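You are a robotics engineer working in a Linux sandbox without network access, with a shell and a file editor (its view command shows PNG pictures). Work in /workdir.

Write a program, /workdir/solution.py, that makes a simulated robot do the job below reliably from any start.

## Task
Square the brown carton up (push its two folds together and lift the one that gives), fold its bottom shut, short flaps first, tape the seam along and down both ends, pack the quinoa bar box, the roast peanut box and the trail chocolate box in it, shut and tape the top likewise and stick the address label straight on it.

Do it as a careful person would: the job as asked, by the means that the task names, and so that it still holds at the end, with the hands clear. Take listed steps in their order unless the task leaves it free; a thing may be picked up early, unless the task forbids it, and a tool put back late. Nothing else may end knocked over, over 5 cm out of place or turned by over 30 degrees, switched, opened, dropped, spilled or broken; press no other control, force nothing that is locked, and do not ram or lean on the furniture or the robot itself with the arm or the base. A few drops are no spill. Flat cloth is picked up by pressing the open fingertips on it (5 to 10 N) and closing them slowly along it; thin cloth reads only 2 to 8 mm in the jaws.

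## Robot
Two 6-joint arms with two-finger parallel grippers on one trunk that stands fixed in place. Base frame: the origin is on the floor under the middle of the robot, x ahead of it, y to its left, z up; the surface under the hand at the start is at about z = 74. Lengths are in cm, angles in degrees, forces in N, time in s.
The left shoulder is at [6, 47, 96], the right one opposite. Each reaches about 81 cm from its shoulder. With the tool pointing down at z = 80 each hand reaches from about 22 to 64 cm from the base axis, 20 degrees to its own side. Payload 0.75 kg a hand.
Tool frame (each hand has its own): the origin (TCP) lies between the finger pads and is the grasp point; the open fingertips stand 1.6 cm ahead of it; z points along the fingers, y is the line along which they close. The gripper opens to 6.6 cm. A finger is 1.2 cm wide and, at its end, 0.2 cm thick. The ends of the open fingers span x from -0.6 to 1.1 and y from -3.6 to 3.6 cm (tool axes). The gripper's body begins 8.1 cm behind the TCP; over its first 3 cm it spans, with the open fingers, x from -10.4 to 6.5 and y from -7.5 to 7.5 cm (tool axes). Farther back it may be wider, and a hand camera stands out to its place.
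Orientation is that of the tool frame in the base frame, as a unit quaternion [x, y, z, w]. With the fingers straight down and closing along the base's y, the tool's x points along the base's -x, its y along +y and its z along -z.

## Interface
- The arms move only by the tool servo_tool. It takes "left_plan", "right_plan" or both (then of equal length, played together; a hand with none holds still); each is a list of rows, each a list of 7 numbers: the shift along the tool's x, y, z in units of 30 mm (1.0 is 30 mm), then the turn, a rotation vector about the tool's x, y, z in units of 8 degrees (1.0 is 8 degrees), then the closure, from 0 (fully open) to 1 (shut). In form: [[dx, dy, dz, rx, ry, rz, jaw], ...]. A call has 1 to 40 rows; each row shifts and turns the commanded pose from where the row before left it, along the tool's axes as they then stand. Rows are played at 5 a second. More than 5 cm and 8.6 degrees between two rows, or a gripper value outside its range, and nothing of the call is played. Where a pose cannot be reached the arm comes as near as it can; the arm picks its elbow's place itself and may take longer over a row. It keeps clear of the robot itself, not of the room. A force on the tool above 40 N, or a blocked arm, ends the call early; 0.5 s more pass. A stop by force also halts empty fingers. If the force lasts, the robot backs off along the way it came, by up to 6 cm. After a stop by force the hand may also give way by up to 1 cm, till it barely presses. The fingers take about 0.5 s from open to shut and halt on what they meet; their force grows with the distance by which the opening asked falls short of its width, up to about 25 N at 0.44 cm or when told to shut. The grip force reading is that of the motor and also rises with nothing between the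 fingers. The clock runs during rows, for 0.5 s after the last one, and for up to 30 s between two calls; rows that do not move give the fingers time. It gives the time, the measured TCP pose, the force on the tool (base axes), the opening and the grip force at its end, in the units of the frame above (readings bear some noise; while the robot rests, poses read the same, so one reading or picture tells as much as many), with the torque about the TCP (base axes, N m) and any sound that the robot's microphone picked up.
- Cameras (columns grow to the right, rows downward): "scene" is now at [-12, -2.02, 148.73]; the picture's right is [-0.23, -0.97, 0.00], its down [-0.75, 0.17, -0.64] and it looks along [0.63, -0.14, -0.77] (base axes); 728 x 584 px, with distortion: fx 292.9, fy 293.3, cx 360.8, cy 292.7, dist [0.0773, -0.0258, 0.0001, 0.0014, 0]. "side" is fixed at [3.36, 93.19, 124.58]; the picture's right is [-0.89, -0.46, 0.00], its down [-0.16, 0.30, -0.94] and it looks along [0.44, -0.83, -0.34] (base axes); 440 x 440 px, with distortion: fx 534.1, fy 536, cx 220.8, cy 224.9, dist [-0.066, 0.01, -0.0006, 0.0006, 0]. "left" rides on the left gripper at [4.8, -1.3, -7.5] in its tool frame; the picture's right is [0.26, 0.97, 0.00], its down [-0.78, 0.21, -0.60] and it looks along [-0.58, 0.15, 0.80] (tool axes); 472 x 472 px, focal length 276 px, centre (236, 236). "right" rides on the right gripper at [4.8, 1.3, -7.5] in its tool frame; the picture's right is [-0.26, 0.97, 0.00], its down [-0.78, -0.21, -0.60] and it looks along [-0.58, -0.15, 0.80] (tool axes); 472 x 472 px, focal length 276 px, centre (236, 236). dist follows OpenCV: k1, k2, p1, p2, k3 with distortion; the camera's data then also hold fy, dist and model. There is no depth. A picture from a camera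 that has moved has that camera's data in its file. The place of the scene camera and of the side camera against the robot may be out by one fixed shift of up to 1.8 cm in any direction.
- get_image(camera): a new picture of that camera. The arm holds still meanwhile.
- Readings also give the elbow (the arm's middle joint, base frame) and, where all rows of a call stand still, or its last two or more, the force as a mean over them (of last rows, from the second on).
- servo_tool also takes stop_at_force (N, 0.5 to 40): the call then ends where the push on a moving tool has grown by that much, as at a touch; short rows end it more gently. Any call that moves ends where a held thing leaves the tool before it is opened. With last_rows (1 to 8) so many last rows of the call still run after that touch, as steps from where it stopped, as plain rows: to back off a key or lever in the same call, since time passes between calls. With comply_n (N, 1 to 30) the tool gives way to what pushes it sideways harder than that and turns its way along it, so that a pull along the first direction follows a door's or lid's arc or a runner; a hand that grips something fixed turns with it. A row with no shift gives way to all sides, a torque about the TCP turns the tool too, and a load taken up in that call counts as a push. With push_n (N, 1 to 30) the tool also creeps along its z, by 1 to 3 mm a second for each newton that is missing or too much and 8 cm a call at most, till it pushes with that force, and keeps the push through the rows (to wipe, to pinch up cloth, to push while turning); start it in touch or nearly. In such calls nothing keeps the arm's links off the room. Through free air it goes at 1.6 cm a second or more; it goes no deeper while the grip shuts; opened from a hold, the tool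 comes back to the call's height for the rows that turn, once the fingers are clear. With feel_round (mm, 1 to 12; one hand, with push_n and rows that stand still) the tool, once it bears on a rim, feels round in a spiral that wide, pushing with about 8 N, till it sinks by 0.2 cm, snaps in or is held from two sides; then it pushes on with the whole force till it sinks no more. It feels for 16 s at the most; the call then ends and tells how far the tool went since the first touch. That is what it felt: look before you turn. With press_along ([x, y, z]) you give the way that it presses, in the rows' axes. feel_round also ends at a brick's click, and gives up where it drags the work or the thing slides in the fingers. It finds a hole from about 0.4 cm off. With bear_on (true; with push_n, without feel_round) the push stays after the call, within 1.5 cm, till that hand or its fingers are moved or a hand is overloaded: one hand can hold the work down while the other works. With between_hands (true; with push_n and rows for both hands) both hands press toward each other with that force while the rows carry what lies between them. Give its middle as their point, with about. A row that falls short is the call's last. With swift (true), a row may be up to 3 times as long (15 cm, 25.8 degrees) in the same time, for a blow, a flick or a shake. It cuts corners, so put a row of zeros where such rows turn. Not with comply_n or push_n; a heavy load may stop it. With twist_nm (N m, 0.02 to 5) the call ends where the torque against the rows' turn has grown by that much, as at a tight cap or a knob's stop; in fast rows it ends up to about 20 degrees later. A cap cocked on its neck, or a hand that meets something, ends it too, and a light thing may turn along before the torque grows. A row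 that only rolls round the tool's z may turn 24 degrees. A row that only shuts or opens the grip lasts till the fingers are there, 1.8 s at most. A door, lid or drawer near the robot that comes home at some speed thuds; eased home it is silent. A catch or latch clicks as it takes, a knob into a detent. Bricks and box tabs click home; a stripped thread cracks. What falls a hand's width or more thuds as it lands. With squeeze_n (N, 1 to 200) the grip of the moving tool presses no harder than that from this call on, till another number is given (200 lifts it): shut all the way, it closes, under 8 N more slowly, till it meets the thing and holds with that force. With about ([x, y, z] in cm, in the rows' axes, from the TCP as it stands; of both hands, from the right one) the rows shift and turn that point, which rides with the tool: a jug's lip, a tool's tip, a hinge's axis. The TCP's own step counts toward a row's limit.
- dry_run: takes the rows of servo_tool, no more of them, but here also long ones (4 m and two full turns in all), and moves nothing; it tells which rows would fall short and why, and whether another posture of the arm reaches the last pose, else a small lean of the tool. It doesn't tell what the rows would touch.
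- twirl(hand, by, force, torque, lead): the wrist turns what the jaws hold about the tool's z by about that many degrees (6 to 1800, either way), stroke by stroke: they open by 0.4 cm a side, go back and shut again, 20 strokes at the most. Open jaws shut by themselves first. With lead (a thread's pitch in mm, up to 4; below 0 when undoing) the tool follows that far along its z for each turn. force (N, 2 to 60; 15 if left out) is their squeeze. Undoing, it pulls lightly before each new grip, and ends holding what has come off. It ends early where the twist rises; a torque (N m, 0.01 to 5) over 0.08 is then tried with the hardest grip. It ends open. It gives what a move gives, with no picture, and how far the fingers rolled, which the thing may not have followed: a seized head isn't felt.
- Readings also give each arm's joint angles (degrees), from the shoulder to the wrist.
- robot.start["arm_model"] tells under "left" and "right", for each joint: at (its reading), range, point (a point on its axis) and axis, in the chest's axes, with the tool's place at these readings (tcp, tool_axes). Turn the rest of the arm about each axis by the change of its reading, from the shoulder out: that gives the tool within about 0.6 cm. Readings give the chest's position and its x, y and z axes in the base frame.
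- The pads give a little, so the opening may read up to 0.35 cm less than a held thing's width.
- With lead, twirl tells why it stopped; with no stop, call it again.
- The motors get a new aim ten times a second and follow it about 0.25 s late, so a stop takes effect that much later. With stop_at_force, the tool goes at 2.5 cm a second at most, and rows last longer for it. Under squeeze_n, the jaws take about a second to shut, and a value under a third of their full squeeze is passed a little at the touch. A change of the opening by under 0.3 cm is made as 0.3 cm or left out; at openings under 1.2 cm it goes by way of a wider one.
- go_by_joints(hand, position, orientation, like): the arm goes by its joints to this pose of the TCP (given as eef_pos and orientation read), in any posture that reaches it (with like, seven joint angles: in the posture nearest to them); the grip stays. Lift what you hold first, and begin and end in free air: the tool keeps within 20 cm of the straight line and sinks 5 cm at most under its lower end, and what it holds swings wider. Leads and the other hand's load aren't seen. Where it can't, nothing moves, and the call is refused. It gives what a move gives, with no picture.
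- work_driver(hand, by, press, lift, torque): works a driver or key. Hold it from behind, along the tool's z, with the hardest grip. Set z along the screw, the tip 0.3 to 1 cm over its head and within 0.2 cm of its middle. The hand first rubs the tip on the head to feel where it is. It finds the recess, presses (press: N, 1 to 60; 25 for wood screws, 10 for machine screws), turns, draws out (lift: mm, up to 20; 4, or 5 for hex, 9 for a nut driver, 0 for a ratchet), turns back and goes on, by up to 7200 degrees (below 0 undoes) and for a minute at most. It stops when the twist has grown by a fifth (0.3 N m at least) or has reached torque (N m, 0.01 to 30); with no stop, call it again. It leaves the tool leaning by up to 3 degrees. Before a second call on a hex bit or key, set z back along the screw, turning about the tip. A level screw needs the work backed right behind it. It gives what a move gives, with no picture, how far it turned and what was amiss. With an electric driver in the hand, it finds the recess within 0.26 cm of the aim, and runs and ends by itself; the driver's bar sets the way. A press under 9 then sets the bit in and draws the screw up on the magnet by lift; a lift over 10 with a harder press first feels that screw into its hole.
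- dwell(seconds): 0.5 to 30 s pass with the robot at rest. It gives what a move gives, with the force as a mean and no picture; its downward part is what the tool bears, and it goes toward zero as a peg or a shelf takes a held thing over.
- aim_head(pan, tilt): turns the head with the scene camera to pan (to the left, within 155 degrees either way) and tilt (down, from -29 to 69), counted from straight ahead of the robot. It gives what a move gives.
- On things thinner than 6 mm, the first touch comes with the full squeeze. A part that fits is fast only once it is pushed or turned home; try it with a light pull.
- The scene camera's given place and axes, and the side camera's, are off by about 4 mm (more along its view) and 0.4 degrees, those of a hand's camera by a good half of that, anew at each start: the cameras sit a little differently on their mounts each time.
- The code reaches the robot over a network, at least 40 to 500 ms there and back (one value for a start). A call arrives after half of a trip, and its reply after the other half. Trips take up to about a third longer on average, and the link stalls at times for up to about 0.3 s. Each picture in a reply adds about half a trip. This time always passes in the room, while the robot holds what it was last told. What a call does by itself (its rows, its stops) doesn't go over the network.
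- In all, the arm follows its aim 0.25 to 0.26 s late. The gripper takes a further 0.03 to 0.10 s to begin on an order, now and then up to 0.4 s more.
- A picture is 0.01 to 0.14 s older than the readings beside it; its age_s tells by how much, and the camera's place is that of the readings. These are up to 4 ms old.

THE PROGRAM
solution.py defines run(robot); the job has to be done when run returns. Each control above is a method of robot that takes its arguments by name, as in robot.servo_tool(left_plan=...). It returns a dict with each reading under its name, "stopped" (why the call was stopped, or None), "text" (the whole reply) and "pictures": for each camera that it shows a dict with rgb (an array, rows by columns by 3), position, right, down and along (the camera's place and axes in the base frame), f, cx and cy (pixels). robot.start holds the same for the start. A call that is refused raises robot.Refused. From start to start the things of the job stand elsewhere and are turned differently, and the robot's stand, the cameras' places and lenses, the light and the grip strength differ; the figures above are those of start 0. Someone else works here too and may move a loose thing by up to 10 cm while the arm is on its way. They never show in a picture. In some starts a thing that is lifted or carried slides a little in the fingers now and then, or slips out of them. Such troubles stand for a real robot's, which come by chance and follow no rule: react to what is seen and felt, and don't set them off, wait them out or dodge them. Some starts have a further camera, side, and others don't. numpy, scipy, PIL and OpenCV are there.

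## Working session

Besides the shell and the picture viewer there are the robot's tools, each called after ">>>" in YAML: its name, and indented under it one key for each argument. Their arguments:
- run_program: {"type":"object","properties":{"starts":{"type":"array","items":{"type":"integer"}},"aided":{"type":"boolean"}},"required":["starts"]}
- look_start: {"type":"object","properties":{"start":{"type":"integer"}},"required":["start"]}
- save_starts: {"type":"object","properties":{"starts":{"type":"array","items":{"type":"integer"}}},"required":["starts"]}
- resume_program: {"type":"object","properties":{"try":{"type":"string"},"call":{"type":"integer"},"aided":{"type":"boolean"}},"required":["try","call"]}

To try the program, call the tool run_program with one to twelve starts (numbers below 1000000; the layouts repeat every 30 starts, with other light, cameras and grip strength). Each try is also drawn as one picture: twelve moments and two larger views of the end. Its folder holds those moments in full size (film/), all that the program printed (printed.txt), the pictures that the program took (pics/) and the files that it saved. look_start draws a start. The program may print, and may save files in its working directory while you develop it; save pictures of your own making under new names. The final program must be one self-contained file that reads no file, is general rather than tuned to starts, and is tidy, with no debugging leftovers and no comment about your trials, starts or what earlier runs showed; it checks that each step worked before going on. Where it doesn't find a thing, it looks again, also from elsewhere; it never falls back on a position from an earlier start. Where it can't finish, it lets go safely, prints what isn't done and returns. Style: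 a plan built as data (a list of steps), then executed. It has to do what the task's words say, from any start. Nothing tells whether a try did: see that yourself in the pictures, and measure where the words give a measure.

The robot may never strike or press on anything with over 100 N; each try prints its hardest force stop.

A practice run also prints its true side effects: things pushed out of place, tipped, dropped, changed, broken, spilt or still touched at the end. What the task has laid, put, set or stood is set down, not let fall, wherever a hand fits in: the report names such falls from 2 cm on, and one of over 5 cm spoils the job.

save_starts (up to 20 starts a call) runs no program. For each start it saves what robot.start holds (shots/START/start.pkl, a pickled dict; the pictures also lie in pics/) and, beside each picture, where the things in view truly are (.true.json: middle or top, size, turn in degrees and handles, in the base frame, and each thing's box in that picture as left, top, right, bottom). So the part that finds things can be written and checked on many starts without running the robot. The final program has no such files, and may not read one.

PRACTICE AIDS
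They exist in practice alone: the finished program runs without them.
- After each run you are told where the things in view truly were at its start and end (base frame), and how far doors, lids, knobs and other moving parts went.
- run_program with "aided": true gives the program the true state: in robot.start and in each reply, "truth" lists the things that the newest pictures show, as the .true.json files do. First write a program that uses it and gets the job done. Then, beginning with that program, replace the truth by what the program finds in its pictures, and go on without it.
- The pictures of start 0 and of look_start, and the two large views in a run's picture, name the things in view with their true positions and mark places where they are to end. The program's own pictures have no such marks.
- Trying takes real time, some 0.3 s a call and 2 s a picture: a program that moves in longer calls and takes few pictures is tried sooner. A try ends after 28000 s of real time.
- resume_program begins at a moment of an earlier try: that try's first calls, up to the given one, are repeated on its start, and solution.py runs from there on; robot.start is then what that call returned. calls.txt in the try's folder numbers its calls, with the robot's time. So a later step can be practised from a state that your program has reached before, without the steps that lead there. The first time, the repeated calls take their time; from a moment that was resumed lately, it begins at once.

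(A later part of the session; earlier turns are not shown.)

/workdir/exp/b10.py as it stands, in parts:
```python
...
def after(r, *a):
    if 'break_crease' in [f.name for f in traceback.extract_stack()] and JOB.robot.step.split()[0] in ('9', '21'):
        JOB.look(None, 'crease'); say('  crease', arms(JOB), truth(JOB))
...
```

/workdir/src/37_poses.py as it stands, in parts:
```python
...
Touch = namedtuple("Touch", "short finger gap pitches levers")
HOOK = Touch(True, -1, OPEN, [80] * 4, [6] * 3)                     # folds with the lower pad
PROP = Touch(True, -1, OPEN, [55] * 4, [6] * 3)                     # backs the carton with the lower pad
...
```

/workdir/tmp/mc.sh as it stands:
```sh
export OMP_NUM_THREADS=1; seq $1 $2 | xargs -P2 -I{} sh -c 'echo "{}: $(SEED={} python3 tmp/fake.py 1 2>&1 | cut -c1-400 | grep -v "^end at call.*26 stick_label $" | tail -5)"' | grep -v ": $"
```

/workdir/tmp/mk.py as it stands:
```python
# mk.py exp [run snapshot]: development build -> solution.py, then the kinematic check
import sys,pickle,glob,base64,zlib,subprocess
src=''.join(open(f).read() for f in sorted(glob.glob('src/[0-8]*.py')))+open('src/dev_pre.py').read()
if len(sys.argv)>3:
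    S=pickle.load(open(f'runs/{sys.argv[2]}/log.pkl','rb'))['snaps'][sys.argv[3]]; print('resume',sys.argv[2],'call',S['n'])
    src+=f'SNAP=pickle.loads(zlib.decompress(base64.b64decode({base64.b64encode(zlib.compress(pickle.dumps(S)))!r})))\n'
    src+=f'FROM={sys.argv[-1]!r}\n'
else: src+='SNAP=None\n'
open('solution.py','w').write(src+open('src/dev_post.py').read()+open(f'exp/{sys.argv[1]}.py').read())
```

```bash
cd /workdir && sed -i 's/^HOOK = Touch(True, -1, OPEN, \[80\] \* 4, \[6\] \* 3) /HOOK = Touch(True, -1, 4.6, [50] * 4, [6] * 3)  /' src/37_poses.py && grep -n "^HOOK" src/37_poses.py && python3 tmp/mk.py diag && sh tmp/fall.sh 0 1 2 3 | cut -c1-200;  python3 tmp/mk.py b10 101_start41 9 8; sed -i "s/in ('9', '21')/in ('8', '9')/" solution.py
```

```text
8:HOOK = Touch(True, -1, 4.6, [50] * 4, [6] * 3)                      # folds with the lower pad
1: end at call 532 26 stick_label 
0: end at call 526 26 stick_label 
2: end at call 530 26 stick_label 
3: end at call 526 26 stick_label 
resume 101_start41 call 140
```

>>> resume_program:
  try: "101_start41"
  call: 140
  aided: true

```text
start 41: the program ran to its end; ended at 515 s after 67 calls; force stops 0; side effects: none; picture: runs/105_start41/film.png
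truly, at the start (base frame, cm): brown carton middle [49.2, -19.1, 74.2], turned -77.0 degrees; quinoa bar box middle [41.9, 0.1, 75.9], turned -12.0 degrees; brown carton inside top [44.9, -20.1, 81.8], turned -77.0 degrees; roast peanut box middle [41.8, 12.0, 76.0], turned 17.0 degrees; trail chocolate box middle [52.9, 5.3, 75.5], turned -85.0 degrees; address label middle [61.7, 5.7, 81.5], turned -101.0 degrees; brown carton left bottom flap middle [40.1, -17.6, 74.8], turned to 0.0 degrees (shut 90.0, open 0.0); brown carton front bottom flap middle [40.6, -21.2, 74.2], turned to 0.0 degrees (shut 90.0, open 0.0); brown carton left wall middle [48.4, -15.7, 74.8], turned to 2.0 degrees (shut 90.0, open 0.0); brown carton back bottom flap middle [44.0, -35.7, 75.1], turned to 0.0 degrees (shut 90.0, open 0.0); brown carton right bottom flap middle [45.2, -39.1, 74.4], turned to -0.0 degrees (shut 90.0, open 0.0); brown carton back wall middle [52.6, -33.7, 75.1], turned to 178.0 degrees (shut 90.0, open 0.0); label feeder middle [64.2, 5.2, 77.7], turned -101.0 degrees; brown carton left top flap middle [56.7, -13.8, 74.8], turned to 0.0 degrees (shut 90.0, open 0.0); brown carton front top flap middle [57.9, -17.1, 74.2], turned to 0.0 degrees (shut 90.0, open 0.0); brown carton right wall middle [53.4, -37.2, 74.4], turned to 2.0 degrees (shut 90.0, open 0.0)
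truly, at the end (base frame, cm): brown carton middle [51.2, -7.6, 86.6], turned 92.0 degrees; quinoa bar box middle [46.9, 30.8, 75.9], turned -90.0 degrees; brown carton inside top [43.5, -7.9, 91.1], turned 92.0 degrees; roast peanut box middle [37.3, 31.3, 76.0], turned -89.0 degrees; trail chocolate box middle [56.4, 30.0, 75.5], turned -89.0 degrees; address label middle [61.7, 5.7, 81.5], turned -101.0 degrees; red tape gun middle [55.4, -56.6, 76.9], turned 6.0 degrees
truly, parts that move: brown carton left bottom flap turns from 90 (shut) to 0 (open) degrees: 0 at the start, 0 to 151.4 on the way, 92 at the end; brown carton front bottom flap turns from 90 (shut) to 0 (open) degrees: 0 at the start, -9.7 to 0 on the way, -9.6 at the end; brown carton left wall turns from 90 (shut) to 0 (open) degrees: 2 at the start, 2 to 89.5 on the way, 89.4 at the end; brown carton back bottom flap turns from 90 (shut) to 0 (open) degrees: 0 at the start, -8.8 to 0 on the way, -8.8 at the end; brown carton right bottom flap turns from 90 (shut) to 0 (open) degrees: -0 at the start, -0 to 150.8 on the way, 91.5 at the end; brown carton back wall turns from 90 (shut) to 0 (open) degrees: 178 at the start, 90.5 to 178 on the way, 90.6 at the end; brown carton left top flap turns from 90 (shut) to 0 (open) degrees: 0 at the start, 0 to 0 on the way, 0 at the end; brown carton front top flap turns from 90 (shut) to 0 (open) degrees: 0 at the start, -0.5 to 1.4 on the way, -0.1 at the end
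end at call 207 10 set_short
```

```bash
cd /workdir && sed -e 's/  */ /g' runs/105_start41/notes.txt | cut -c1-170
```

```text
#140 -- 8 fold the bottom's right short flap
#141 carton [44.7 -8.5 86.5] yaw 90 wall 88 q 0.66 [-12. -10. 0. -2.] T [51.5, -8.2, 86.6] 91.0 90
#145 crease L lag[0.1 0.3 0.3] F[-3. 5. -1.] R lag[-0.1 0.1 0.1] F[-4. -5. 0.] T [51.5, -8.3, 86.6] 91.0 90 rb=3 lb=9 rw=88 fb=-10 bb=-9 lw=88
#147 crease L lag[0. 0.2 0.3] F[2. 2. 1.] R lag[-0.1 0.4 0.2] F[-4. -7. 0.] T [51.5, -8.2, 86.6] 91.0 90 rb=5 lb=15 rw=88 fb=-10 bb=-9 lw=88
#149 crease L lag[0.1 0. 0.7] F[3. 0. 2.] R lag[-0.1 0.2 0.1] F[-4. -6. 0.] T [51.6, -7.8, 86.6] 91.0 90 rb=5 lb=26 rw=89 fb=-10 bb=-9 lw=89
#151 crease L lag[ 0.1 -0.1 0.7] F[ 4. -1. 1.] R lag[-0.1 0.1 0.1] F[-3. -6. 3.] T [51.5, -7.8, 86.6] 91.0 90 rb=4 lb=36 rw=89 fb=-10 bb=-9 lw=89
#153 crease L lag[ 0.1 -0.1 0.8] F[ 6. -2. 2.] R lag[-0.1 0.1 0.1] F[-4. -6. 2.] T [51.5, -7.8, 86.6] 91.0 90 rb=4 lb=49 fb=-10 rw=89 bb=-9 lw=89
#155 crease L lag[-0. -0.1 0.7] F[ 2. 0. -1.] R lag[-0.3 0.2 -0.2] F[ 1. -3. 4.] T [51.6, -7.8, 86.6] 91.0 90 rb=4 lb=55 fb=-10 rw=88 bb=-9 lw=88
#157 crease L lag[ 0.1 -0.1 0.7] F[ 0. -0. -1.] R lag[0.1 0.1 0.2] F[3. 0. 6.] T [51.4, -7.9, 86.6] 91.0 90 rb=3 lb=70 fb=-10 bb=-9 rw=89 lw=89
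#159 crease L lag[ 0.1 -0.1 0.7] F[ 2. -1. 0.] R lag[0.1 0.2 0.2] F[-0. -1. 5.] T [51.3, -7.9, 86.6] 90.0 90 lb=83 fb=-10 bb=-9 rw=89 lw=89
#161 crease L lag[-0. -0.2 0.7] F[ 3. -2. -0.] R lag[-0.1 0.2 0. ] F[-0. -1. 5.] T [51.5, -7.9, 86.6] 91.0 90 lb=91 fb=-10 lw=88 bb=-9 rw=88
#162 hold L lag[-0. -0.2 0.7] F[ 3. -2. -0.] R lag[-0.1 0.2 0. ] F[-0. -1. 5.] T [51.5, -7.9, 86.6] 91.0 90 lb=91 fb=-10 lw=88 bb=-9 rw=88
#166 carton [44.6 -8.2 86.5] yaw 89 wall 88 q 0.71 [-12. -10. 5. 54.] T [51.5, -8.0, 86.6] 90.0 90
#166 -- 9 fold the bottom's left short flap
#170 crease L lag[ 0.4 -0. 0.1] F[-5. 6. -1.] R lag[-0.2 -0.2 -0.1] F[-3. -4. 0.] T [51.4, -7.8, 86.6] 91.0 90 lb=62 rb=10 lw=88 fb=-10 bb=-9 rw=88
#172 crease L lag[-0.5 -0.4 0.1] F[-4. 10. 1.] R lag[-0.2 -0.2 -0.1] F[-3. -6. 0.] T [51.6, -7.9, 86.7] 90.0 90 lb=62 rb=17 lw=89 fb=-10 bb=-9 rw=89
#174 crease L lag[ 0.3 -0.1 0.1] F[-4. 8. 1.] R lag[-0.2 -0.2 -0.1] F[-2. -3. 2.] T [51.2, -7.9, 86.6] 92.0 90 lb=62 rb=29 lw=87 fb=-10 bb=-9 rw=87
#176 crease L lag[-0. 0. 0.1] F[-4. 9. 0.] R lag[-0.3 0. -0.1] F[-2. -3. 3.] T [51.5, -8.1, 86.6] 91.0 90 lb=62 rb=39 lw=88 fb=-10 bb=-9 rw=88
#178 crease L lag[-0. -0.1 0. ] F[-5. 8. 2.] R lag[-0.3 0. -0.1] F[-0. -2. 2.] T [51.5, -8.1, 86.6] 91.0 90 lb=62 rb=48 lw=88 fb=-10 bb=-9 rw=88
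#180 crease L lag[-0.1 -0.1 -0. ] F[-4. 6. 2.] R lag[-0.3 0. -0.1] F[ 1. -1. 4.] T [51.5, -8.1, 86.6] 91.0 90 lb=62 rb=58 lw=88 fb=-10 bb=-9 rw=88
#182 crease L lag[-0.1 -0.1 -0. ] F[-5. 6. 2.] R lag[-0.4 -0. -0.1] F[ 1. -1. 3.] T [51.6, -8.1, 86.6] 91.0 90 lb=62 rb=68 lw=88 fb=-10 bb=-9 rw=88
#184 crease L lag[-0.1 -0.1 -0.2] F[2. 1. 5.] R lag[-0.3 0.1 -0. ] F[ 0. -0. 2.] T [51.5, -8.1, 86.6] 91.0 90 lb=63 rb=77 lw=88 fb=-10 bb=-9 rw=88
#186 crease L lag[-0.1 -0.1 -0.1] F[1. 1. 6.] R lag[-0.2 0. 0. ] F[ 1. -0. 2.] T [51.5, -8.1, 86.6] 91.0 90 lb=63 rb=89 lw=88 fb=-10 bb=-9 rw=88
#187 hold L lag[-0.1 -0.1 -0.1] F[1. 1. 6.] R lag[-0.2 0. 0. ] F[ 1. -0. 2.] T [51.5, -8.1, 86.6] 91.0 90 lb=63 rb=89 lw=88 fb=-10 bb=-9 rw=88
#191 carton [44.6 -8.2 86.5] yaw 91 wall 87 q 0.75 [-13. -10. 55. 55.] T [51.4, -8.1, 86.6] 91.0 90
#191 -- 10 press the bottom's short flaps down
#203 hold L lag[ 0.1 0.5 -0.6] F[ 8. -13. 6.] R lag[ 0.2 -0.7 -0.6] F[ 3. 10. 6.] T [51.1, -7.7, 86.6] 92.0 90 lb=151 rb=151 lw=90 rw=90 fb=-10 bb=-9
#207 carton [44.4 -8.1 86.5] yaw 92 wall 89 q 0.62 [-13. -10. -35. 90.] T [51.2, -7.6, 86.6] 92.0 90
```

```bash
cd /workdir && cp -r src src_106 && python3 tmp/mk.py diag && sh tmp/mc.sh 1 40 | cut -c1-250
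```

```text
13: end at call 532 26 stick_label {('6 stand_up', 'right', 'platform'): 1.0}
14: end at call 530 26 stick_label {('14 turn_over', 'right', 'platform'): 0.8}
15: end at call 533 26 stick_label {('4 set_aside', 'right', 'feeder'): 0.3}
24: SLIDE roast peanut box (array([32.3, 15.9, 76. ]), -90) [36.3 15.9 76. ] Block(middle=array([33.7, -4.6, 82.9]), yaw=-8.713660396528745, size=array([23.3, 24.6, 17.8])) (array([62. , -9.9, 77.8]), -35.61467856737781)
28: end at call 527 26 stick_label {('14 turn_over', 'right', 'platform'): 0.8}
31: SLIDE roast peanut box (array([38.1, 20.6, 76. ]), -90) [44.1 20.6 76. ] Block(middle=array([39.1,  0.8, 82.9]), yaw=-9.075578153440693, size=array([23.1, 24.6, 17.8])) (array([66. , -7.5, 77.8]), -21.478288267333497)
34: end at call 538 26 stick_label {('6 stand_up', 'right', 'platform'): 1.0}
```

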